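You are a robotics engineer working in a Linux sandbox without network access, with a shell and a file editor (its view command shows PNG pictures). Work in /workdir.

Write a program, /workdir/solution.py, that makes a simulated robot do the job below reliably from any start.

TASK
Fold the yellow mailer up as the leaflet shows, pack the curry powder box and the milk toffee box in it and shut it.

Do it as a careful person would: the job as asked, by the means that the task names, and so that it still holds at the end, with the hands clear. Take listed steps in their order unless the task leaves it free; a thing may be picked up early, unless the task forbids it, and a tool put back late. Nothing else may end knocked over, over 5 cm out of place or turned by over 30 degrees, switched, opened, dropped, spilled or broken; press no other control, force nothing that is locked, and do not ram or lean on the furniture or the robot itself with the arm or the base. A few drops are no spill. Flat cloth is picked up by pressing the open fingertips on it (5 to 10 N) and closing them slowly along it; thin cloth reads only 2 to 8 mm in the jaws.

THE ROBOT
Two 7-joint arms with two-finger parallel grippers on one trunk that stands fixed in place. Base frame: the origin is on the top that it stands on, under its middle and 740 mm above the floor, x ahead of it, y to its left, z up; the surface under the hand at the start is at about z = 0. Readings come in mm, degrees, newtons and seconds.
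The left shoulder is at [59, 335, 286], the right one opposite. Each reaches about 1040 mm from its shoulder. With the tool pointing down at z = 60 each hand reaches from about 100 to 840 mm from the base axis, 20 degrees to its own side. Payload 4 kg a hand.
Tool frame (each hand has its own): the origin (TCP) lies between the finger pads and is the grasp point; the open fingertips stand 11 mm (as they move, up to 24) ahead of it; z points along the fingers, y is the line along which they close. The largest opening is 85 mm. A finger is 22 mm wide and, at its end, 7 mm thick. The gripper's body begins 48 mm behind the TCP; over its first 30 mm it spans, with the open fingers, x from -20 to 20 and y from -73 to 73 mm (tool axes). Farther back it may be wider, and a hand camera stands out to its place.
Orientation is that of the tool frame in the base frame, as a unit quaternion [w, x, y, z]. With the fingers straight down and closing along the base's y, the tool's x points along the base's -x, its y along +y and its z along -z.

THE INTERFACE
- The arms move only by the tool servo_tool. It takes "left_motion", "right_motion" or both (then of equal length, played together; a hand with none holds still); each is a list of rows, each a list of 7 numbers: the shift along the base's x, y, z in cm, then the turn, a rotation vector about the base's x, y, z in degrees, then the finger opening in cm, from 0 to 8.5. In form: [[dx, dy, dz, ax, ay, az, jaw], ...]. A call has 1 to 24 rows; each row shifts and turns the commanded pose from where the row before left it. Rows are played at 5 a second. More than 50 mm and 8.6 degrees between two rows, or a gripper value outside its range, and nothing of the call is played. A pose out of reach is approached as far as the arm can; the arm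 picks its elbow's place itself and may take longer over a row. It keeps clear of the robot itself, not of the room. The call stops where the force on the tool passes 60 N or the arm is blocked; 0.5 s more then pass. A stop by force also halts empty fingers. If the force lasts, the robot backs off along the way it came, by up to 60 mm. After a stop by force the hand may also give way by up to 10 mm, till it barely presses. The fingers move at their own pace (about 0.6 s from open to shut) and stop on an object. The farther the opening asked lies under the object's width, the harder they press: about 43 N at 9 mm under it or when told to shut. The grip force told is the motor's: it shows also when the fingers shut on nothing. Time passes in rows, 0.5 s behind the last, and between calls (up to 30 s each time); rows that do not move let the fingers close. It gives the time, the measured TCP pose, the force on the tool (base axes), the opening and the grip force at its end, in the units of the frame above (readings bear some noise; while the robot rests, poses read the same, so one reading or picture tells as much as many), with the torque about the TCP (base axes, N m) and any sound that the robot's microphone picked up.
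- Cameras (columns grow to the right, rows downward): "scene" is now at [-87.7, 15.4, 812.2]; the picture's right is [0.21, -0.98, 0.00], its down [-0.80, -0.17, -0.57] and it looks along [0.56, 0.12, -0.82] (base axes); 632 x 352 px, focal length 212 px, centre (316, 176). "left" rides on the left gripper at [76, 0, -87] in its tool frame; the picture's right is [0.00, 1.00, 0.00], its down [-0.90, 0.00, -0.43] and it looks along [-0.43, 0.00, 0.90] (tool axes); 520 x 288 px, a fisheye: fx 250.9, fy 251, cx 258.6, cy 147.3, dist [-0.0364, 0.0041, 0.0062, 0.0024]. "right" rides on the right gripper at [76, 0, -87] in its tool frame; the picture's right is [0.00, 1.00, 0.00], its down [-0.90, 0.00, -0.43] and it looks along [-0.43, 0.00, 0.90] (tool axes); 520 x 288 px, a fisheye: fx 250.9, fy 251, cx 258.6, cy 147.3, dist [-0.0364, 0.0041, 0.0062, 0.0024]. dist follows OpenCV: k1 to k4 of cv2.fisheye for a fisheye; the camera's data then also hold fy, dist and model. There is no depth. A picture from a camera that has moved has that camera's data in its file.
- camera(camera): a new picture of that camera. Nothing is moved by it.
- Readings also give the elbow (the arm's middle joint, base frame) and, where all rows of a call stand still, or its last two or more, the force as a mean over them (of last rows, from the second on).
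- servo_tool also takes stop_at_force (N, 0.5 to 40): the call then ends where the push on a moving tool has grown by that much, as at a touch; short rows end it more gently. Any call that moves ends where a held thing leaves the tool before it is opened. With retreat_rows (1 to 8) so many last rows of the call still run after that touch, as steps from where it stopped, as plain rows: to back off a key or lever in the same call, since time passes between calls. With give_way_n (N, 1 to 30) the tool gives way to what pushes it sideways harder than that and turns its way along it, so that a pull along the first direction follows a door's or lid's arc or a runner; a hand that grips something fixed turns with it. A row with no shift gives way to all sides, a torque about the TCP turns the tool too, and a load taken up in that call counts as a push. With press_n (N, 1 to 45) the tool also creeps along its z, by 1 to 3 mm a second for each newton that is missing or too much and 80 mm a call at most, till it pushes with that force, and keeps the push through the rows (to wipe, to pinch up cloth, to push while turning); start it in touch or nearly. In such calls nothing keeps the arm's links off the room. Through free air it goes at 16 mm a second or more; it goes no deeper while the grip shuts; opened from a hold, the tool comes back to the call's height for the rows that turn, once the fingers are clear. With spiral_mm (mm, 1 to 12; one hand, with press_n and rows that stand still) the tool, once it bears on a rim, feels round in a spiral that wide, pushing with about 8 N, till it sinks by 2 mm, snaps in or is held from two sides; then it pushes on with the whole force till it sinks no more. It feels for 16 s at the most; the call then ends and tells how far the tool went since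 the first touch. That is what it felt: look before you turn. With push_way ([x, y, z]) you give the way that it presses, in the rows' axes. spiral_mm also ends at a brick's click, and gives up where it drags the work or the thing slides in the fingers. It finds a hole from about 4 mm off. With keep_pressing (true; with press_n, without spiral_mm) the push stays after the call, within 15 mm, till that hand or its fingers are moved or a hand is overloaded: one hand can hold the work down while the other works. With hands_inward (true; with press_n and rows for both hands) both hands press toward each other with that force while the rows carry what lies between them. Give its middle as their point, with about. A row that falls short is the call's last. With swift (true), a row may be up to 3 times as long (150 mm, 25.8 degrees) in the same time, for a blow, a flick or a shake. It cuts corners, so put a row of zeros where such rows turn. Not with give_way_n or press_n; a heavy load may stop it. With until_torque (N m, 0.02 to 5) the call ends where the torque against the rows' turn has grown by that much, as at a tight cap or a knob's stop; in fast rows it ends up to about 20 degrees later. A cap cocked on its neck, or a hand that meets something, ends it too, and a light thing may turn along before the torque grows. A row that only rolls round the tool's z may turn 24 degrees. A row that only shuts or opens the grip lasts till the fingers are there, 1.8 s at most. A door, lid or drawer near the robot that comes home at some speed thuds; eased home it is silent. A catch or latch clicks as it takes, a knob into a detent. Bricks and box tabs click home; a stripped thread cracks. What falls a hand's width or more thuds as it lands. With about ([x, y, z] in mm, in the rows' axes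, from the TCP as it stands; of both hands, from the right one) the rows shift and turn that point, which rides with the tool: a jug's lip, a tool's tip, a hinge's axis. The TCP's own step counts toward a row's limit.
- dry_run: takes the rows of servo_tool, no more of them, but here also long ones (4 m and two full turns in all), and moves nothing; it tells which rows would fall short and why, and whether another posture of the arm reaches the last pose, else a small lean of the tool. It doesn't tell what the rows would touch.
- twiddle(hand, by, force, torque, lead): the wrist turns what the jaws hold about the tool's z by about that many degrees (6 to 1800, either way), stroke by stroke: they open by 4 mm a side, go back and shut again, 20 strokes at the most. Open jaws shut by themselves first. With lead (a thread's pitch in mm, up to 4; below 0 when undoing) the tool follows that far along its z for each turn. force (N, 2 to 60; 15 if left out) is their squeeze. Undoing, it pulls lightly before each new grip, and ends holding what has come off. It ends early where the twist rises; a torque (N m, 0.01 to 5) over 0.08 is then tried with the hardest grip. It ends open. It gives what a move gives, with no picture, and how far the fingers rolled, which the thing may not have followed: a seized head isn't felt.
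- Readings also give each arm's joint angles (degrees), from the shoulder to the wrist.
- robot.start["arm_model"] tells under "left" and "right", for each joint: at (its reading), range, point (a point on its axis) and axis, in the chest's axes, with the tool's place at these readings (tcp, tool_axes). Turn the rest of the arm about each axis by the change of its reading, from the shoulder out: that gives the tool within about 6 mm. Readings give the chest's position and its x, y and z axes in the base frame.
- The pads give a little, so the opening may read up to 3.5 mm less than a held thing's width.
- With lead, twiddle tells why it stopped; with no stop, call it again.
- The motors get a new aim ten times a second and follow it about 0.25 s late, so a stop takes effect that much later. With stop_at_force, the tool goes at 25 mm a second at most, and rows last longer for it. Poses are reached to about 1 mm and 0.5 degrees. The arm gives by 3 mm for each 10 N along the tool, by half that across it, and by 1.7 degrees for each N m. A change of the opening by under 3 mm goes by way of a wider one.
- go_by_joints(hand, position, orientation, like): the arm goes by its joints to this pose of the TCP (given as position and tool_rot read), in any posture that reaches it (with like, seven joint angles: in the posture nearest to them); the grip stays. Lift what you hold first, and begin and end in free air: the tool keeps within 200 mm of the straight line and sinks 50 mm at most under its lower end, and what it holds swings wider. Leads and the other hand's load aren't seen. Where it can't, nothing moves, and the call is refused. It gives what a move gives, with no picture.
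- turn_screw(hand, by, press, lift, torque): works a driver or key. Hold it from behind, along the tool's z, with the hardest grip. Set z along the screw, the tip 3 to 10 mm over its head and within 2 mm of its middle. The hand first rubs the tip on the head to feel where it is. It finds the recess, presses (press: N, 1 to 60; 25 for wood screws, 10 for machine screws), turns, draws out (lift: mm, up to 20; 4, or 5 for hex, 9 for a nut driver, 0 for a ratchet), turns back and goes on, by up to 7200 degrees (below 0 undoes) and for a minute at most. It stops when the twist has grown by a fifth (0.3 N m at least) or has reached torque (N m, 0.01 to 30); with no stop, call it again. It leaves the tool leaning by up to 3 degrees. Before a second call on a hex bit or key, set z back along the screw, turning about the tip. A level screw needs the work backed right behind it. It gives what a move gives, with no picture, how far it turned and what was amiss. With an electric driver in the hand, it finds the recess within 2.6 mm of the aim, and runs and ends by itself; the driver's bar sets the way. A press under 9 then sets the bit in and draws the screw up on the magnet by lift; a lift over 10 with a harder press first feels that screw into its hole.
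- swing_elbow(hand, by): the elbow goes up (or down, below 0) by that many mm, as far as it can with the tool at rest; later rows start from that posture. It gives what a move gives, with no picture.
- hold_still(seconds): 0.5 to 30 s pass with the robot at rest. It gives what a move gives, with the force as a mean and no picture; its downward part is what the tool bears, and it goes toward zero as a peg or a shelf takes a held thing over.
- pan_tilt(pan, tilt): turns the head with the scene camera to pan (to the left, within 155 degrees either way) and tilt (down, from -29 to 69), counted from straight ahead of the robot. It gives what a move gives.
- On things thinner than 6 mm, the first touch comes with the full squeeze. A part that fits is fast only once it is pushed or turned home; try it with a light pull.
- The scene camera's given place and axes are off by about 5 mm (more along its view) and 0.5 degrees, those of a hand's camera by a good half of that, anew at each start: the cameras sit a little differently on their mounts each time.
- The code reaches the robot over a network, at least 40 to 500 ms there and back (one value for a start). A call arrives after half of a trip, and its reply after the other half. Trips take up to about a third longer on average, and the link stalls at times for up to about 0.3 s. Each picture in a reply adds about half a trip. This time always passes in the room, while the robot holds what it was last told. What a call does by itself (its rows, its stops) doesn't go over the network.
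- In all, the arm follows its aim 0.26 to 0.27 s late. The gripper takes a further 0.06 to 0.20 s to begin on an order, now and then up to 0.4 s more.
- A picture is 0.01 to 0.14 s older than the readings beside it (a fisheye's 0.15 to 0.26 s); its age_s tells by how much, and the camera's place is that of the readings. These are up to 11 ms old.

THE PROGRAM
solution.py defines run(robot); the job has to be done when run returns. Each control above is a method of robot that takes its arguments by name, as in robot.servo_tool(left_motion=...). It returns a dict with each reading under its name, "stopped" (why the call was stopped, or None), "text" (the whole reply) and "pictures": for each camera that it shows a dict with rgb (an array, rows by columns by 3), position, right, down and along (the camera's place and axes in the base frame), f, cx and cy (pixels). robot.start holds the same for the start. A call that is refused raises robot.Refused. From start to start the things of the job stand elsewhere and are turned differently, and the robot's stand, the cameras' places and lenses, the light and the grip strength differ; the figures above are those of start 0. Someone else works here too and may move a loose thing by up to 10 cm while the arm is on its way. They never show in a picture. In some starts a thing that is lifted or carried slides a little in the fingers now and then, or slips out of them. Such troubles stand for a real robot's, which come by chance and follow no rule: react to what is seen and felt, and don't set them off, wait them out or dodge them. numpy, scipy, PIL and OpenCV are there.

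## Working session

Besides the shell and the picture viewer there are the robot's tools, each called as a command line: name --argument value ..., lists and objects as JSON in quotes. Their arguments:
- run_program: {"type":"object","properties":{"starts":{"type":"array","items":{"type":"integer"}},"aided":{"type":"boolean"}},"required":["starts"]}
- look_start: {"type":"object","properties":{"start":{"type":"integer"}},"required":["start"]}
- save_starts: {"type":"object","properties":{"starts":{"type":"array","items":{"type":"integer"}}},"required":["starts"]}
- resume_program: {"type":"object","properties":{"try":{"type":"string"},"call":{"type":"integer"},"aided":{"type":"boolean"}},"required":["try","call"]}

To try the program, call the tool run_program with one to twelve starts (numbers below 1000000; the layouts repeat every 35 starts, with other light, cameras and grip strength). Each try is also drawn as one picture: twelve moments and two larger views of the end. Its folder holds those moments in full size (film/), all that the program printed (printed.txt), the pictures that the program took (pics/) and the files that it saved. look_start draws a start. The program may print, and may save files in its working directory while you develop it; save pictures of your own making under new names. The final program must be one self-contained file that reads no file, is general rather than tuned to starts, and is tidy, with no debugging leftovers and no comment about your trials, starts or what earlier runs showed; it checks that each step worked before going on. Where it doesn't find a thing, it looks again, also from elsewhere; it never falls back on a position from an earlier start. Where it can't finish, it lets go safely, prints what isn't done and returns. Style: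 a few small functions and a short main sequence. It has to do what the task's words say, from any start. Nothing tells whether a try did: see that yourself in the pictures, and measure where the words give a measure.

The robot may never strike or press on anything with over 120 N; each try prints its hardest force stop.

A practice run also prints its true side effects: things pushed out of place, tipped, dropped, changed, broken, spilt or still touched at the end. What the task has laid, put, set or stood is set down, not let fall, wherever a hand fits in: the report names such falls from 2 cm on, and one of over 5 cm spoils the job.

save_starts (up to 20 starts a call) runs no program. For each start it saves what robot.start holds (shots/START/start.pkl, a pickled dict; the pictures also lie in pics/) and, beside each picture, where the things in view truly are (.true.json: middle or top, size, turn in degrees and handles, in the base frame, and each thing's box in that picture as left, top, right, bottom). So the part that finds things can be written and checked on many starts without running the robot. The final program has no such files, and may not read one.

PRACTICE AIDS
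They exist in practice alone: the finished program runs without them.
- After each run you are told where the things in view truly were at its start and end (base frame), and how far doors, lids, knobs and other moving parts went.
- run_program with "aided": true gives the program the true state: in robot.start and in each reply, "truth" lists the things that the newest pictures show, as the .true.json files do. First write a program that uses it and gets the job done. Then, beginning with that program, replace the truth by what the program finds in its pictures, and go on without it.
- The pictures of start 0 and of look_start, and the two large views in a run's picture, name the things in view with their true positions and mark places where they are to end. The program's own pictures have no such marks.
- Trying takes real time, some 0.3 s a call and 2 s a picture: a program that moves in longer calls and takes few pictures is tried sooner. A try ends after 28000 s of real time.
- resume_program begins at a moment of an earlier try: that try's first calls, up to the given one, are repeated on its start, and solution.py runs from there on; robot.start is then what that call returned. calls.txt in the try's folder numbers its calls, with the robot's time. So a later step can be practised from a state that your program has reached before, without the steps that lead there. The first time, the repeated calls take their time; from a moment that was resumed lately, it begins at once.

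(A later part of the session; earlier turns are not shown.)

```bash
cd /workdir; cat src/p1_model.py src/p2_room.py
```

```text
"""Fold a flat mailer blank into a box, pack two goods in it and shut it.

Lengths are in mm, angles in degrees, forces in N. A place is (x, y, yaw) on the table. A hand pose is
(x, y, z of the fingertips, lean of the wrist toward x and y, bearing of the hand's camera, opening).
Work on the mailer is laid out in its own frame: origin under the middle of its base, y toward the lid,
x toward side +1.
"""
import itertools
import re
from collections import namedtuple

import cv2
import numpy as np
from scipy import ndimage
from scipy.spatial import cKDTree
from scipy.spatial.transform import Rotation

X, Y, Z = np.eye(3)
HANDS = ('left', 'right')
OTHER = {'left': 'right', 'right': 'left'}
SIDES = (1, -1)
ORIGIN = np.zeros(3)
DOWN = [0.0, 0.0, -1.0]
UP = np.eye(7)[2]
ANY_WAY = range(0, 360, 45)
FLAT_SLIP = 0.6  # how far fingers slip on the flat blank for each mm that they drag it

# tint: the redness at which a good's colour begins and is full. set_at, pushed_to: its way across the box.
Good = namedtuple('Good', 'name length width height tint set_at pushed_to')
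GOODS = (Good('curry powder box', 92, 54, 18, (0.14, 0.36), 18, 38),
         Good('milk toffee box', 84, 48, 17, (0.03, -0.15), -21, None))


class Trouble(Exception):
    """A step did not work."""


# ---------------------------------------------------------------- geometry

def vec(*values):
    return np.array(values, float)


def norm(v):
    return np.linalg.norm(v, axis=-1)


def unit(v):
    return v / (norm(v)[..., None] + 1e-9)


def dot(a, b):
    return (a * b).sum(-1)


def wrap(angle):
    return (angle + 180) % 360 - 180


def bearing(v):
    return np.degrees(np.arctan2(v[..., 1], v[..., 0]))


def heading(angle):
    return np.stack([np.cos(np.radians(angle)), np.sin(np.radians(angle))], -1)


def turn(rotation_vector):
    return cv2.Rodrigues(np.radians(rotation_vector))[0]


def spun(v, angle):
    """The plane vectors v turned by angle."""
    c, s = np.moveaxis(heading(angle), -1, 0)
    return np.stack([c * v[..., 0] - s * v[..., 1], s * v[..., 0] + c * v[..., 1]], -1)


def placed(place, points):
    """Points or hand poses, given in the frame of place, in the base frame."""
    place, points = np.asarray(place, float), np.asarray(points, float)
    out = points + 0 * place[..., :1]
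    out[..., :2] = place[..., :2] + spun(points, place[..., 2])
    if out.shape[-1] == 7:
        out[..., 3:5] = spun(points[..., 3:5], place[..., 2])
        out[..., 5] += place[..., 2]
    return out


def inverse(place):
    return np.r_[-spun(place, -place[2]), -place[2]]


def between(points, step):
    """The line through points, cut into pieces no longer than step."""
    points = np.asarray(points, float)
    return np.concatenate([np.linspace(a, b, int(norm(b - a) / step) + 2)[1:] for a, b in zip(points, points[1:])])


def gap(centres, radii, balls):
    """Least clearance between the balls (..., n, 3) of these radii and the balls (..., m, 4)."""
    a, b = centres.astype(np.float32), balls.astype(np.float32)
    square = dot(a, a)[..., None] + dot(b[..., :3], b[..., :3])[..., None, :] - 2 * a @ np.swapaxes(b[..., :3], -1, -2)
    return ((np.sqrt(np.abs(square)) - b[..., None, :, 3]).min(-1) - radii).min(-1)


# ---------------------------------------------------------------- the mailer

HALF = 1.5  # half the card's thickness


def both_ways(half):
    return half + [(-x, y) for x, y in half[::-1]]


def blank():
    """Each panel of the flat blank: its parent, a point of its crease, the way out from it, its outline."""
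    panels = {
        'base': (None, None, None, both_ways([(88.3, -51.5), (88.3, 51.5)])),
        'front': ('base', (0, -51.5), -Y, both_ways([(85, -51.5), (85, -113), (10, -113), (7, -105), (1, -102)])),
        'back': ('base', (0, 51.5), Y, both_ways([(85, 51.5), (85, 112.5)])),
        'lid': ('back', (0, 112.5), Y, both_ways([(77, 112.5), (77, 212)])),
        'tuck': ('lid', (0, 212), Y, both_ways([(72.5, 212), (72.5, 246), (69.5, 255), (63, 262), (53, 266.7)])),
    }
    ear = [(85, 55.6), (132.5, 55.6), (132.5, 94.5), (107.5, 109.2), (85, 110.8)]
    wing = [(77, 115.5), (87, 117.2), (96, 121), (105, 127.7), (118.5, 142), (129, 157), (129, 187), (77, 206)]
    for s in SIDES:
        for name, parent, crease, outline in (
                ('front ear', 'front', 85, [(x, -y) for x, y in ear]),
                ('back ear', 'back', 85, ear),
                ('wing', 'lid', 77, wing),
                ('outer', 'base', 88.3, [(88.3, -53), (149.4, -53), (149.4, 53), (88.3, 53)]),
                ('top', ('outer', s), 149.4, [(149.4, -48.6), (156, -48.6), (156, 48.6), (149.4, 48.6)]),
                ('inner', ('top', s), 156, [(156, -48.6), (215.3, -46), (215.3, 46), (156, 48.6)])):
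            panels[name, s] = (parent, (s * crease, 0), s * X, [(s * x, y) for x, y in outline])
    return panels


def rim_of(outline, step=6):
    """Points along an outline, and the outward normals there."""
    outline = np.array(outline, float)
    points = between(np.r_[outline, outline[:1]], step)
    along = points - np.roll(points, 1, 0)
    normals = spun(unit(along), -90) * np.sign(cv2.contourArea(outline.astype(np.float32), True))
    return np.c_[points, 0 * points[:, 0]], np.c_[normals, 0 * points[:, 0]], np.c_[along, 0 * points[:, 0]]


def area_of(outline, step=16):
    """Points spread over a panel, up to its rim."""
    outline = np.array(outline, np.float32)
    low, high = outline.min(0), outline.max(0)
    grid = itertools.product(*[np.linspace(a, b, int((b - a) / step) + 2) for a, b in zip(low, high)])
    return np.array([(x, y, 0) for x, y in grid if cv2.pointPolygonTest(outline, (float(x), float(y)), True) > -4])


PANELS = blank()
CREASES = list(PANELS)[1:]
LID = ['lid', 'tuck', ('wing', 1), ('wing', -1)]
RIMS = {name: rim_of(panel[3]) for name, panel in PANELS.items()}
AREAS = {name: area_of(panel[3]) for name, panel in PANELS.items()}


def panel_frames(folds, place=(0, 0, 0)):
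    """For each panel the turn and shift that take it from the flat blank to where these folds put it."""
    frames = {'base': (turn(place[2] * Z), vec(place[0], place[1], HALF))}
    for name in CREASES:
        parent, (x, y), out, _ = PANELS[name]
        R, shift = frames[parent]
        own = R @ turn(vec(out[1], -out[0], 0) * folds[name])
        frames[name] = (own, shift + (R - own) @ vec(x, y, 0))
    return frames


def card_points(folds, panels=PANELS):
    frames = panel_frames(folds)
    return np.concatenate([AREAS[name] @ frames[name][0].T + frames[name][1] for name in panels])


def card_balls(folds, panels=PANELS):
    """The parts of the card that stand up, as small balls."""
    points = card_points(folds, panels)
    points = np.r_[points[points[:, 2] > 12], [(0, 0, -99)]]
    return np.c_[points, np.full(len(points), 3.0)]


def card_rim(folds):
    """A few points round each panel."""
    return np.concatenate([RIMS[name][0][::6] @ R.T + shift for name, (R, shift) in panel_frames(folds).items()])


# ---------------------------------------------------------------- the arms

SHOULDER = {'left': vec(60, 330, 286), 'right': vec(60, -330, 286)}
UPPER_ARM, FOREARM, WRIST_TO_TCP = 421, 314, 310
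# Balls round a hand: x, y, z from the TCP, radius, and what y gains per mm of opening. Fingertips come first.
HAND_BALLS = np.array(
    [(0, s * 3, 8, 12, s / 2) for s in SIDES]
    + [(x, s * y, z, r, s * k) for s in SIDES
       for x, y, z, r, k in ((0, 7, -28, 17, 0.5), (0, 28, -46, 17, 0.25), (0, 45, -66, 18, 0.1), (58, 22, -178, 28, 0))]
    + [(0, 0, -68, 22, 0), (0, 0, -100, 40, 0), (74, 0, -88, 28, 0), (0, 0, -150, 40, 0), (0, 0, -200, 42, 0),
       (0, 0, -255, 45, 0), (0, 0, -310, 52, 0)])
ON_HAND = len(HAND_BALLS)
RADII = np.r_[HAND_BALLS[:, 3], 48, 48, 52, 58, 54, 50, 50]
JOINT_RANGE = vec((-170, -120, -170, 15, -170, -113, -172), (170, 120, 170, 142, 170, 113, 172))


def at(x, y, z, lean_x=0, lean_y=0, camera=0, jaw=0):
    return vec(x, y, z, lean_x, lean_y, camera, jaw)


def home(hand, jaw=85):
    s = np.sign(SHOULDER[hand][1])
    return at(150, s * 680, 335, camera=s * 75, jaw=jaw)


def tip_ahead(opening):
    return np.interp(opening, [20, 40, 55, 70, 85], [23.9, 22.5, 19.9, 16.2, 10.8])


def tool_axes(poses):
    """The tool's x, y and z axes in these poses."""
    lean = np.radians(norm(poses[..., 3:5]))[..., None]
    toward, camera = unit(poses[..., 3:5]), heading(poses[..., 5])
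    part = dot(camera, toward)[..., None]
    x = np.concatenate([camera + (np.cos(lean) - 1) * part * toward, -np.sin(lean) * part], -1)
    z = -np.concatenate([np.sin(lean) * toward, np.cos(lean)], -1)
    return x, np.cross(z, x), z


def tcp_of(pose):
    x, y, z = tool_axes(pose)
    return pose[:3] - tip_ahead(pose[6]) * z, np.stack([x, y, z], -1)


def pose_of(tcp, R, opening):
    lean = -unit(R[:2, 2]) * np.degrees(np.arccos(np.clip(-R[2, 2], -1, 1)))
    camera = bearing(turn(vec(lean[1], -lean[0], 0)) @ R[:, 0])
    return np.r_[tcp + tip_ahead(opening) * R[:, 2], lean, camera, opening]


def balls_on(hand, elbow, wrist, axes, jaw):
    """Centres of the balls round a hand and its arm."""
    local = HAND_BALLS[:, :3] + (jaw * HAND_BALLS[:, 4])[..., None] * Y + WRIST_TO_TCP * Z
    links = [wrist + t * (elbow - wrist) for t in (0.25, 0.5, 0.75, 1)]
    links += [elbow + t * (SHOULDER[hand] - elbow) for t in (0.22, 0.45, 0.7)]
    return np.concatenate([wrist[..., None, :] + local @ axes, np.stack(links, -2)], -2)


def arm_balls(hand, poses):
    """The balls' centres with the elbow up, how far the joints are from their ends, and the twist of the wrist."""
    x, y, z = tool_axes(poses)
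    wrist = poses[..., :3] - (WRIST_TO_TCP + tip_ahead(poses[..., 6:])) * z
    out = wrist - SHOULDER[hand]
    reach, out = norm(out), unit(out)
    span = np.clip(reach, 200, 733)[..., None]
    along = (UPPER_ARM ** 2 - FOREARM ** 2 + span ** 2) / (2 * span)
    elbow = SHOULDER[hand] + out * along + unit(Z - out * out[..., 2:]) * np.sqrt(UPPER_ARM ** 2 - along ** 2)
    forearm, across = unit(wrist - elbow), unit(np.cross(Z, out))
    bend = np.degrees(np.arccos(np.clip(dot(forearm, z), -1, 1)))
    aside, inward = dot(z, across), dot(z, np.cross(across, forearm))
    level = across - (aside / (1 + dot(forearm, z)))[..., None] * (forearm + z)
    roll = np.degrees(np.arctan2(aside, inward))
    twist = wrap(np.degrees(np.arctan2(dot(level, x), -dot(level, y))) + roll)
    slack = np.minimum.reduce([reach - 252, 722 - reach, 2 * (113 - bend), 170 - np.abs(twist), 130 - np.abs(roll)])
    return balls_on(hand, elbow, wrist, np.stack([x, y, z], -2), poses[..., 6:]), slack, twist


def joint_signs(hand):
    return np.where(np.arange(7) % 2, 1, -np.sign(SHOULDER[hand][1]))


def posture(hand, poses):
    """The joint angles that give these poses with the elbow up."""
    centres = arm_balls(hand, poses)[0] - SHOULDER[hand]
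    wrist, elbow = centres[:, ON_HAND - 1], centres[:, ON_HAND + 3]
    swing = bearing(wrist)
    upper, fore = (np.degrees(np.arctan2(dot(v[:, :2], heading(swing)), v[:, 2])) for v in (elbow, wrist - elbow))
    tool = Rotation.from_matrix(np.stack(tool_axes(poses), -1) * (-1, -1, 1))
    last = (Rotation.from_euler('ZY', np.c_[swing, fore], degrees=True).inv() * tool).as_euler('ZYZ', degrees=True)
    return np.c_[swing, upper, 0 * swing, (fore - upper) % 360, last * (-1, 1, -1)] * joint_signs(hand)


def limbs(hand, joints):
    """The elbow, the wrist and the tool's axes at these joint angles."""
    angles = joints.reshape(-1, 7) * joint_signs(hand) * (1, 1, -1, 1, -1, 1, -1)
    upper, fore, last = (Rotation.from_euler('ZYZ'[:b - a], angles[:, a:b], degrees=True).as_matrix()
                         for a, b in ((0, 2), (2, 4), (4, 7)))
    elbow = SHOULDER[hand] + UPPER_ARM * upper[..., 2]
    parts = elbow, elbow + FOREARM * (upper @ fore)[..., 2], np.swapaxes(upper @ fore @ last * (-1, -1, 1), 1, 2)
    return [part.reshape(joints.shape[:-1] + part.shape[1:]) for part in parts]


# ---------------------------------------------------------------- pictures and the room

def project(picture, points):
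    """Pixel positions of points; those behind the camera land far outside."""
    local = (points - picture['position']) @ np.array([picture['right'], picture['down'], picture['along']]).T
    aside = norm(local[..., :2]) + 1e-9
    angle = np.minimum(np.arctan2(aside, local[..., 2]), 1.5)
    if picture.get('model') == 'fisheye':
        radius = angle * np.polyval([*picture['dist'][::-1], 1], angle ** 2)
    else:
        radius = np.tan(angle)
    focal = vec(picture['f'], picture.get('fy', picture['f']))
    return local[..., :2] * (radius / aside)[..., None] * focal + (picture['cx'], picture['cy'])


def sample(image, pixels, outside=np.nan):
    """The image's values at these pixel positions."""
    if not pixels.size:
        return np.zeros(pixels.shape[:-1] + image.shape[2:])
    rows = np.reshape(pixels, (-1, pixels.shape[-2], 2)).astype(np.float32)
    values = cv2.remap(image.astype(np.float32, copy=False), rows, None, cv2.INTER_LINEAR, borderValue=(outside,) * 4)
    return values.reshape(pixels.shape[:-1] + image.shape[2:])


def with_colours(picture, camera):
    """The picture with its yellowness and redness, which change little with the light; NaN outside the lens."""
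    r, g, b = cv2.GaussianBlur(picture['rgb'].astype(np.float32), (0, 0), 0.7).transpose(2, 0, 1)
    rows, columns = np.indices(r.shape)
    dark = np.hypot(columns - picture['cx'], rows - picture['cy']) > (255 if 'dist' in picture else 999)
    blind = np.where(dark, np.nan, 0).astype(np.float32)
    given = np.array([picture[key] for key in ('position', 'right', 'down', 'along')], float)
    return dict(picture, **dict(zip(('position', 'right', 'down', 'along'), given)), given=given, camera=camera,
                weight=3 if camera == 'scene' else 1, bright=r + g + b + blind, chroma=g - b + blind,
                yellow=(g - b) / (g + b + 10) + blind, red=(r - g) / (r + g + 10) + blind)


CELL = 10
CORNER = vec(-400, -900, 0)
GROUND = CORNER + CELL * np.stack([*np.indices((146, 181)), np.zeros((146, 181))], -1)
TALL = 290  # what is taken for the height of things whose top can't be told
POSTS = [(0, 0, 58, 60), (10, 0, 50, 160), (-45, 0, 62, 900), (60, 330, 56, 340), (60, -330, 56, 340)]
YELLOW = 0.36


def lookup(grid, points):
    """A ground grid's values at these points."""
    index = np.rint((points[..., :grid.ndim] - CORNER[:grid.ndim]) / CELL).astype(int)
    return grid[tuple(np.moveaxis(np.clip(index, 0, np.array(grid.shape) - 1), -1, 0))]


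def bare_wood(picture, known):
    """Pixels that show the table top or the card: those that join, in like colour, ground cells known to be such."""
    pixels = project(picture, GROUND)
    redness = sample(picture['red'], pixels)[known]
    if np.isfinite(redness).sum() < 150:
        return np.zeros(picture['red'].shape, bool)
    excess = picture['red'] - np.nanpercentile(redness, 65)
    labels, count = ndimage.label(ndimage.binary_opening((excess > -0.05) & (excess < 0.08), iterations=2))
    on_known = ndimage.map_coordinates(labels, pixels[known].T[::-1], order=0)
    return (labels > 0) & (np.bincount(on_known, minlength=count + 1) > 15)[labels]


def map_room(pictures, goods):
    """The table is the hull of the wood; a thing on it may reach up to where a picture sees wood through it."""
    near = (GROUND[..., 0] > 70) & (norm(GROUND) < 280)
    seen = sum(sample(bare_wood(p, near), project(p, GROUND), 0) > 0.5 for p in pictures if p['camera'] == 'scene')
    labels = ndimage.label(ndimage.binary_opening(seen > 0, iterations=2))[0]
    known = labels == np.bincount(labels[near & (labels > 0)]).argmax()
    hull = cv2.convexHull(cv2.findNonZero(known.astype(np.uint8)))
    table = cv2.fillConvexPoly(np.zeros(known.shape, np.uint8), hull, 1) > 0
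    heights = np.where(ndimage.binary_erosion(table, iterations=2), TALL, 0)
    for picture in pictures:
        wood, eye = bare_wood(picture, known), picture['position']
        for z in range(0, int(min(TALL, eye[2] - 30)), CELL):
            points = GROUND[heights > z] + z * Z
            on_table = lookup(table, eye + (points - eye) * eye[2] / (eye[2] - z))
            through = on_table & (sample(wood, project(picture, points), 0) > 0.5)
            heights[heights > z] = np.where(through, z, heights[heights > z])
    for place in goods:
        heights[norm(GROUND[..., :2] - place[:2]) < 80] = 0
    return Room(table, ndimage.grey_opening(heights, 2))


class Room:
    """Distances to the table's edge, to the things on it and to the robot's posts."""

    def __init__(self, table, heights):
        self.table, self.heights = table, heights
        self.unreached = {hand: [] for hand in HANDS}  # where a wrist has failed to get
        self.inside = CELL * (ndimage.distance_transform_edt(table) - ndimage.distance_transform_edt(~table))
        things, everything = heights > 0, heights.copy()
        for x, y, radius, top in POSTS:
            off = norm(GROUND[..., :2] - (x, y))
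            things &= off > radius + 18
            everything[off < radius] = np.maximum(everything[off < radius], top)
        self.from_things = CELL * (ndimage.distance_transform_edt(~things) - 0.5)
        solid = everything[..., None] > CELL * np.arange(75)
        self.from_all = CELL * (ndimage.distance_transform_edt(~solid) - ndimage.distance_transform_edt(solid) - 0.5)
```

```bash
cd /workdir; cat src/p3_see.py
```

```text
# ---------------------------------------------------------------- seeing the mailer
# A state is the mailer's place followed by the angles of its creases.

NAMES = list(PANELS)
SLOT = {name: 3 + i for i, name in enumerate(CREASES)}
CAMERAS = ('scene', *HANDS)
GOOD_SHARE = 0.68  # of the rim is found where the fit is right
MOUNT_DOUBT = np.repeat(vec(6, 0.6, 3.5, 0.35, 3.5, 0.35), 3)  # shift and turn of each camera on its mount
RIM, RIM_OUT = (np.concatenate([RIMS[name][i] for name in NAMES]) for i in (0, 1))
OWNER = np.concatenate([np.full(len(RIMS[name][0]), i) for i, name in enumerate(NAMES)])
FIRST = np.flatnonzero(np.diff(OWNER)) + 1
FOLD_RANGE = {'front': (0, 96), 'back': (0, 96), 'lid': (-12, 96), 'tuck': (-6, 96), 'front ear': (-48, 108),
              'back ear': (-30, 108), 'wing': (-24, 108), 'outer': (0, 90), 'top': (0, 90), 'inner': (0, 96)}
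USUAL = [dict(zip((('outer', s), ('top', s), ('inner', s)), angles))
         for s in SIDES for angles in ((0, 0, 0), (42, 0, 18), (51, 30, 75), (60, 60, 25))]
USUAL += [{('outer', s): 90, ('top', s): 88, ('inner', s): 92, ('front ear', s): 90, ('back ear', s): 90} for s in SIDES]
USUAL += [dict(zip(('back', 'lid', 'tuck'), angles))
          for angles in ((0, 0, 0), (0, 8, 0), (34, 16, 0), (77, 14, 0), (85, 50, 43), (90, 90, 88))]


def lineage(name):
    return [] if name is None else [name] + lineage(PANELS[name][0])


def panel_map():
    """Which panel each square mm of the flat blank belongs to."""
    owner = np.full((600, 600), -1, np.int16)
    for i, name in enumerate(NAMES):
        cv2.fillPoly(owner, [np.rint(vec(*PANELS[name][3])[:, ::-1] + 300).astype(np.int32)], i)
    return owner


PANEL_MAP = panel_map()
CARRIES = np.array([[crease in lineage(name) for crease in CREASES] for name in NAMES])
JOINED = np.array([[PANELS[a][0] == b or PANELS[b][0] == a for b in NAMES] + [False] for a in NAMES])


def panel_at(points):
    return PANEL_MAP[tuple(np.moveaxis(np.rint(points[..., :2] + 300).clip(0, 599).astype(int), -1, 0))]


CUT = ~JOINED[OWNER, panel_at(RIM + 1.6 * RIM_OUT)]


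def frames_of(state):
    frames = panel_frames(dict(zip(CREASES, state[3:])), state)
    return (np.array([frames[name][i] for name in NAMES]) for i in (0, 1))


def mounted(picture, mounts):
    """The picture with its camera's place put right."""
    shift, tilt = mounts.reshape(3, 2, 3)[CAMERAS.index(picture['camera'])]
    axes = picture['given'][1:]
    right, down, along = turn(tilt).T @ axes
    return dict(picture, position=picture['given'][0] + shift @ axes, right=right, down=down, along=along)


def with_robot(picture, balls):
    """The picture with a map of what speaks against card at each pixel; nothing does where the robot may hide it."""
    posts = [(x, y, z, radius) for x, y, radius, top in POSTS for z in range(30, min(top, 400), 40)]
    balls = np.r_[balls, posts]
    toward = balls[:, :3] - picture['position']
    size = (balls[:, 3] + 3) / norm(toward)
    across = unit(np.cross(toward, picture['right'] + 0.1))
    rings = heading(np.arange(0, 360, 30)) @ np.stack([across, unit(np.cross(toward, across))], 1)
    rings = project(picture, picture['position'] + unit(toward)[:, None] + rings * np.tan(np.arcsin(size.clip(0, 0.9)))[:, None, None])
    hidden = np.isnan(picture['yellow']).astype(np.uint8)
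    for ring in rings[(size < 0.9) & (unit(toward) @ picture['along'] > 0.2)]:
        cv2.fillConvexPoly(hidden, np.rint(ring).astype(np.int32), 1)
    against = np.clip((YELLOW - np.nan_to_num(picture['yellow'])) / 0.08, -1, 1)
    return dict(picture, hidden=hidden, against=np.where(hidden, against.clip(max=0), against).astype(np.float32),
                open_chroma=np.where(hidden & (against > 0), np.nan, picture['chroma']))


def card_depth(eye, points, R, shift):
    """How far behind each point the first card is that the line of sight meets; negative where the card hides it."""
    start, way = np.einsum('pji,pj->pi', R, eye - shift)[:, None], unit(points - eye) @ R
    distance = -start[..., 2] / (way[..., 2] + 1e-9)
    hit = (panel_at(start + distance[..., None] * way) == np.arange(len(R))[:, None]) & (distance > 0)
    return np.where(hit, distance, np.inf).min(0) - norm(points - eye)


def visible_rim(picture, R, shift):
    """The rim points at which the picture should show the yellow end, and the way out across the line of sight."""
    eye = picture['position']
    own_eye = np.einsum('pji,pj->pi', R, eye - shift)[OWNER]
    face = np.sign(own_eye[:, 2:]) * Z
    sight = unit(own_eye - RIM)
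    out = unit(np.cross(np.cross(face, RIM_OUT), sight))
    points, out = (np.einsum('nij,nj->ni', R[OWNER], v) for v in (RIM + face, out))
    points += shift[OWNER]
    inside, outside = card_depth(eye, np.r_[points - 2 * out, points + 4 * out], R, shift).reshape(2, -1)
    against_room, dark_strip = np.isinf(outside) & (np.abs(sight[:, 2]) > 0.08), CUT & (dot(sight, RIM_OUT) > 0.3)
    shown = (np.minimum(inside, outside) > -5) & (against_room | dark_strip)
    return np.flatnonzero(shown), points[shown], out[shown]


def find_edges(picture, points, out, reach):
    """Where, within reach of each point, the yellow ends: how far out, and how sharply; NaN if that can't be seen."""
    pixel = norm(points - picture['position']) / picture['f']
    count = int(2 * max(2, reach / np.median(pixel))) + 3
    steps = np.arange(-count, count + 1) / 2
    start = project(picture, points)
    pixels = start[:, None] + steps[:, None] * (project(picture, points + out * pixel[:, None]) - start)[:, None]
    chroma, against = sample(picture['open_chroma'], pixels), sample(picture['against'], pixels, 0)
    drop = (chroma[:, :-4] - chroma[:, 4:]) * (against[:, :-4] < 0.5)
    best = np.nan_to_num(drop[:, 1:-1] * (1 - 0.5 * (steps[3:-3] / steps[-3]) ** 2)).argmax(1) + 1
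    before, peak, after = (drop[np.arange(len(best)), best + i] for i in (-1, 0, 1))
    offset = steps[2:-2][best] + np.clip((after - before) / (4 * np.maximum(1e-3, 2 * peak - before - after)), -0.5, 0.5)
    sharpness = peak / (np.abs(chroma[np.arange(len(best)), best]) + 15)
    return offset * pixel, np.where(np.isnan(chroma[:, count - 3:count + 4].sum(1) + offset), np.nan, sharpness)


def misfit(pictures, state):
    """How badly a state fits: the area of card wrongly placed, less a reward for rims that are found."""
    R, shift = frames_of(state)
    outlines = np.einsum('nij,nj->ni', R[OWNER], RIM) + shift[OWNER]
    total = 0
    for picture in pictures:
        cover = np.zeros(picture['hidden'].shape, np.uint8)
        for outline in np.split(np.rint(project(picture, outlines).clip(-2000, 2000)).astype(np.int32), FIRST):
            cv2.fillPoly(cover, [outline], 1)
        total += cv2.mean(picture['against'], cover)[0] * cv2.countNonZero(cover) * picture['weight']
        if picture['camera'] != 'scene':
            _, points, out = visible_rim(picture, R, shift)
            offset, sharpness = find_edges(picture, points, out, 3)
            cells = project(picture, points + np.nan_to_num(offset)[:, None] * out) // 6 @ (1, 1000)
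            total -= 200 * np.nansum(sharpness[np.unique(cells, return_index=True)[1]].clip(0.08, 0.28) - 0.18)
    return total


def rim_equations(picture, state, reach):
    """For the rim points in view: their panels, how far off they are, how sharp, and how the unknowns would move them."""
    R, shift = frames_of(state)
    index, points, out = visible_rim(picture, R, shift)
    offset, sharpness = find_edges(picture, points, out, reach)
    hinges = np.einsum('pij,pj->pi', R[1:], [(*PANELS[name][1], 0) for name in CREASES]) + shift[1:]
    axes = np.einsum('pij,pj->pi', R[1:], [np.cross(PANELS[name][2], Z) for name in CREASES])
    moment = np.radians(np.cross(points, out))
    turning = moment @ np.r_[[Z], axes].T - out @ np.radians(np.cross(np.r_[[Z], axes], np.r_[shift[:1], hinges])).T
    turning[:, 1:] *= CARRIES[OWNER[index]]
    mounts = np.zeros((len(index), 3, 6))
    mounts[:, CAMERAS.index(picture['camera'])] = -np.c_[
        out @ picture['given'][1:].T, np.radians(np.cross(points - picture['position'], out)) @ picture['given'][1:].T]
    doubt = np.hypot(norm(points - picture['position']) / picture['f'], np.where(CUT[index], 1, 2))
    seen = ~np.isnan(sharpness)
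    return [part[seen] for part in (OWNER[index], offset, sharpness, doubt, np.c_[out[:, :2], turning, mounts.reshape(-1, 18)])]


def settled(state):
    """Which creases can't move any more, being part of a locked side."""
    folds = dict(zip(CREASES, state[3:]))
    return np.array([name[0] in ('front ear', 'back ear', 'outer', 'top', 'inner') and locked(folds, name[1]) for name in CREASES])


def refold(pictures, state, expected, creases):
    """Try these creases in their usual poses and at all angles, alone or with the next panel keeping its direction."""
    def cost(state):
        return misfit(pictures, state) + np.abs(state - expected)[3:].clip(max=30).sum() * 3

    def changed(change):
        return np.r_[state[:3], [change.get(name, angle) for name, angle in zip(CREASES, state[3:])]]

    state = min([state] + [changed(usual) for usual in USUAL if set(list(usual)[:3]) & set(creases)], key=cost)
    for name in creases:
        if settled(state)[CREASES.index(name)]:
            continue
        low, high = FOLD_RANGE[name if name in FOLD_RANGE else name[0]]
        follower = 'lid' if name == 'back' else ('inner', name[1]) if name[0] == 'outer' else None
        changes = [{name: angle} for angle in range(low, high + 1, 6)]
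        if follower:
            changes += [{name: angle, follower: state[SLOT[follower]] + state[SLOT[name]] - angle}
                        for angle in state[SLOT[name]] + vec(-24, -16, -8, 8, 16, 24) if low <= angle <= high]
        state = min([state] + [changed(change) for change in changes], key=cost)
    return state


def search(pictures, state, radius):
    """The state moved to the place, within radius, where the card covers the most yellow."""
    card = card_points(dict(zip(CREASES, state[3:])))[::3]
    low = GROUND[:, :, None] + CELL * np.arange(int(card[:, 2].max() / CELL) + 2)[:, None] * Z
    against = sum(sample(p['against'], project(p, low.reshape(len(low), -1, 3)), 0) for p in pictures).reshape(low.shape[:3])
    spots = GROUND[::2, ::2][(norm(GROUND[::2, ::2, :2] - state[:2]) < radius) & (against[::2, ::2].min(-1) < -0.5)]
    options = [state[:3]]
    for yaw in range(0, 360, 10) if len(spots) else ():
        cost = lookup(against.clip(-1, 1), spots[:, None] + placed((0, 0, yaw), card)).sum(-1)
        options.append(np.r_[spots[cost.argmin(), :2], state[2] + wrap(yaw - state[2])])

    def cost(place):
        return misfit(pictures, np.r_[place, state[3:]])

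    def descend(place):
        for step in (12, 12, 6, 6, 3):
            for way in np.diag((1, 1, 0.4)) * step:
                place = min((place, place + way, place - way), key=cost)
        return place

    return np.r_[min(map(descend, sorted(options, key=cost)[:3]), key=cost), state[3:]]


def view_cost(folds, eyes):
    """How badly cameras at these points would see the mailer: panels edge-on, or an open lid from behind."""
    cost = 0
    for name, (R, shift) in panel_frames(folds).items():
        facing = unit(eyes - R @ AREAS[name].mean(0) - shift) @ R[:, 2]
        cost += 300 * np.maximum(0, 0.2 - np.abs(facing))
        if name == 'lid' and folds['back'] + folds['lid'] < 125:
            cost += 200 * (facing < 0)
    return cost


class Eyes:
    """Fits the mailer's state to pictures, and learns on the way how the cameras sit on their mounts."""

    def __init__(self):
        self.mounts, self.certainty = np.zeros(18), np.diag(MOUNT_DOUBT ** -2)
        self.tried = set()  # the hands whose cameras have seen the mailer from several sides

    def refine(self, pictures, state, play, reaches):
        """Gauss-Newton on the rims, with the creases taken to be within play of where they are said to be."""
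        prior, n = np.r_[state, self.mounts], len(state)
        guess, trust = prior.copy(), np.zeros((n + 18, n + 18))
        trust[:n, :n], trust[n:, n:] = np.diag(np.r_[20, 20, 10, np.where(settled(state), 0.1, play)] ** -2), self.certainty
        for reach in reaches:
            rows = [rim_equations(mounted(picture, guess[n:]), guess[:n], reach) for picture in pictures]
            panel, offset, sharpness, doubt, slopes = (np.concatenate(part) for part in zip(*rows))
            change = np.zeros(n + 18)
            for _ in range(4):
                off = (offset - slopes @ change) / np.hypot(0.6 * doubt, reach / 4)
                weight = np.clip(sharpness / 0.12 - 1, 0, 1) / (1 + off ** 2) ** 2 / (doubt ** 2 + reach ** 2 / 8)
                information = trust + slopes.T * weight @ slopes
                change = np.linalg.solve(information, slopes.T @ (weight * offset) + trust @ (prior - guess))
            guess += change
        found = (sharpness > 0.16) & (np.abs(off) < 1.5)
        sharp = np.concatenate([np.full(len(row[0]), picture['camera'] != 'scene') for row, picture in zip(rows, pictures)])
        return Fit(guess[:n], guess[n:], np.linalg.inv(information),
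                   *(np.bincount(panel[kind & sharp], minlength=len(NAMES)) for kind in (~found, found)))

    def fit(self, pictures, expected):
        """A thorough fit, which also finds creases that are far from what was expected."""
        fit = self.refine(pictures, expected, 6, (14, 10, 7, 4, 3))
        for _ in range(3):
            doubtful = [name for name, own, missed, found in zip(CREASES, CARRIES.T, fit.missed[1:], fit.found[1:])
                        if missed > 0.3 * found + 2 or found < 4 or fit.missed[own].sum() > 0.3 * fit.found[own].sum() + 2]
            better = refold([mounted(picture, fit.mounts) for picture in pictures], fit.state, expected, doubtful)
            if np.array_equal(better, fit.state):
                break
            fit = self.refine(pictures, better, 6, (8, 5, 3, 3))
        return fit

    def find(self, pictures, expected, thorough):
        """The best fit; the mailer is searched for if it isn't seen where it was expected."""
        fit = self.refine(pictures, expected, 3, (14, 10, 7, 4, 3))
        if fit.share() < GOOD_SHARE:
            moved = search([mounted(picture, self.mounts) for picture in pictures], expected, 250)
            return max(fit, self.fit(pictures, moved), self.fit(pictures, expected), key=Fit.share)
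        return self.fit(pictures, np.r_[fit.state[:3], expected[3:]]) if thorough else fit

    def learn(self, fit):
        self.mounts = fit.mounts
        self.certainty = np.linalg.inv(fit.spread[-18:, -18:] + np.diag(MOUNT_DOUBT / 30) ** 2)


class Fit(namedtuple('Fit', 'state mounts spread missed found')):
    """A fitted state; missed and found count, by panel, the rim points that the hands' cameras should show."""

    def share(self):
        return self.found.sum() / (self.found.sum() + self.missed.sum() + 10)


# ---------------------------------------------------------------- seeing the goods

BORDER = 8  # a good's top is a pale label in a border of its own colour


def label_pattern(good, points):
    """Weights for points in a good's frame that add up to 1 on its border and to -1 on its label."""
    depth = np.minimum(good.length / 2 - np.abs(points[..., 0]), good.width / 2 - np.abs(points[..., 1]))
    border, label = (depth > 1) & (depth < BORDER), depth >= BORDER
    return (border / border.sum() - label / label.sum()).astype(np.float32)


def locate_good(good, picture, near, radius):
    """How well the picture shows a good within radius of near, by colour and by brightness, and its place."""
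    tint = np.clip((picture['red'] - good.tint[0]) / (good.tint[1] - good.tint[0]), 0, 1)
    cues = np.dstack([np.nan_to_num(tint), -np.log(np.nan_to_num(picture['bright'], nan=200) + 20)])

    def grid(size, step):
        return np.stack(np.meshgrid(*[np.arange(-(size // step), size // step + 1) * float(step)] * 2), -1)

    def seen(points):
        return sample(cues, project(picture, np.concatenate([points, np.full_like(points[..., :1], good.height)], -1)), 0)

    def score(contrasts):
        return np.sqrt(np.clip(contrasts, 0, (1, 0.6)).prod(-1))

    area, patch = near[:2] + grid(radius, 3), grid(54, 3)
    top = seen(area)
    scores = np.array([score(cv2.filter2D(top, -1, label_pattern(good, spun(patch, -yaw)))) for yaw in range(0, 180, 10)])
    yaw, *spot = np.unravel_index(scores.argmax(), scores.shape)
    place, patch = np.r_[area[tuple(spot)], 10 * yaw], grid(48, 1.5).reshape(-1, 2)
    weights = label_pattern(good, patch)
    for step in (3, 2, 1, 1, 0.5):
        places = place + step * np.array([(0, 0, 0), *NEIGHBOURS])
        scores = score(weights @ seen(places[:, None, :2] + spun(patch, places[:, 2:])))
        place = places[scores.argmax()]
    return scores.max(), place
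```

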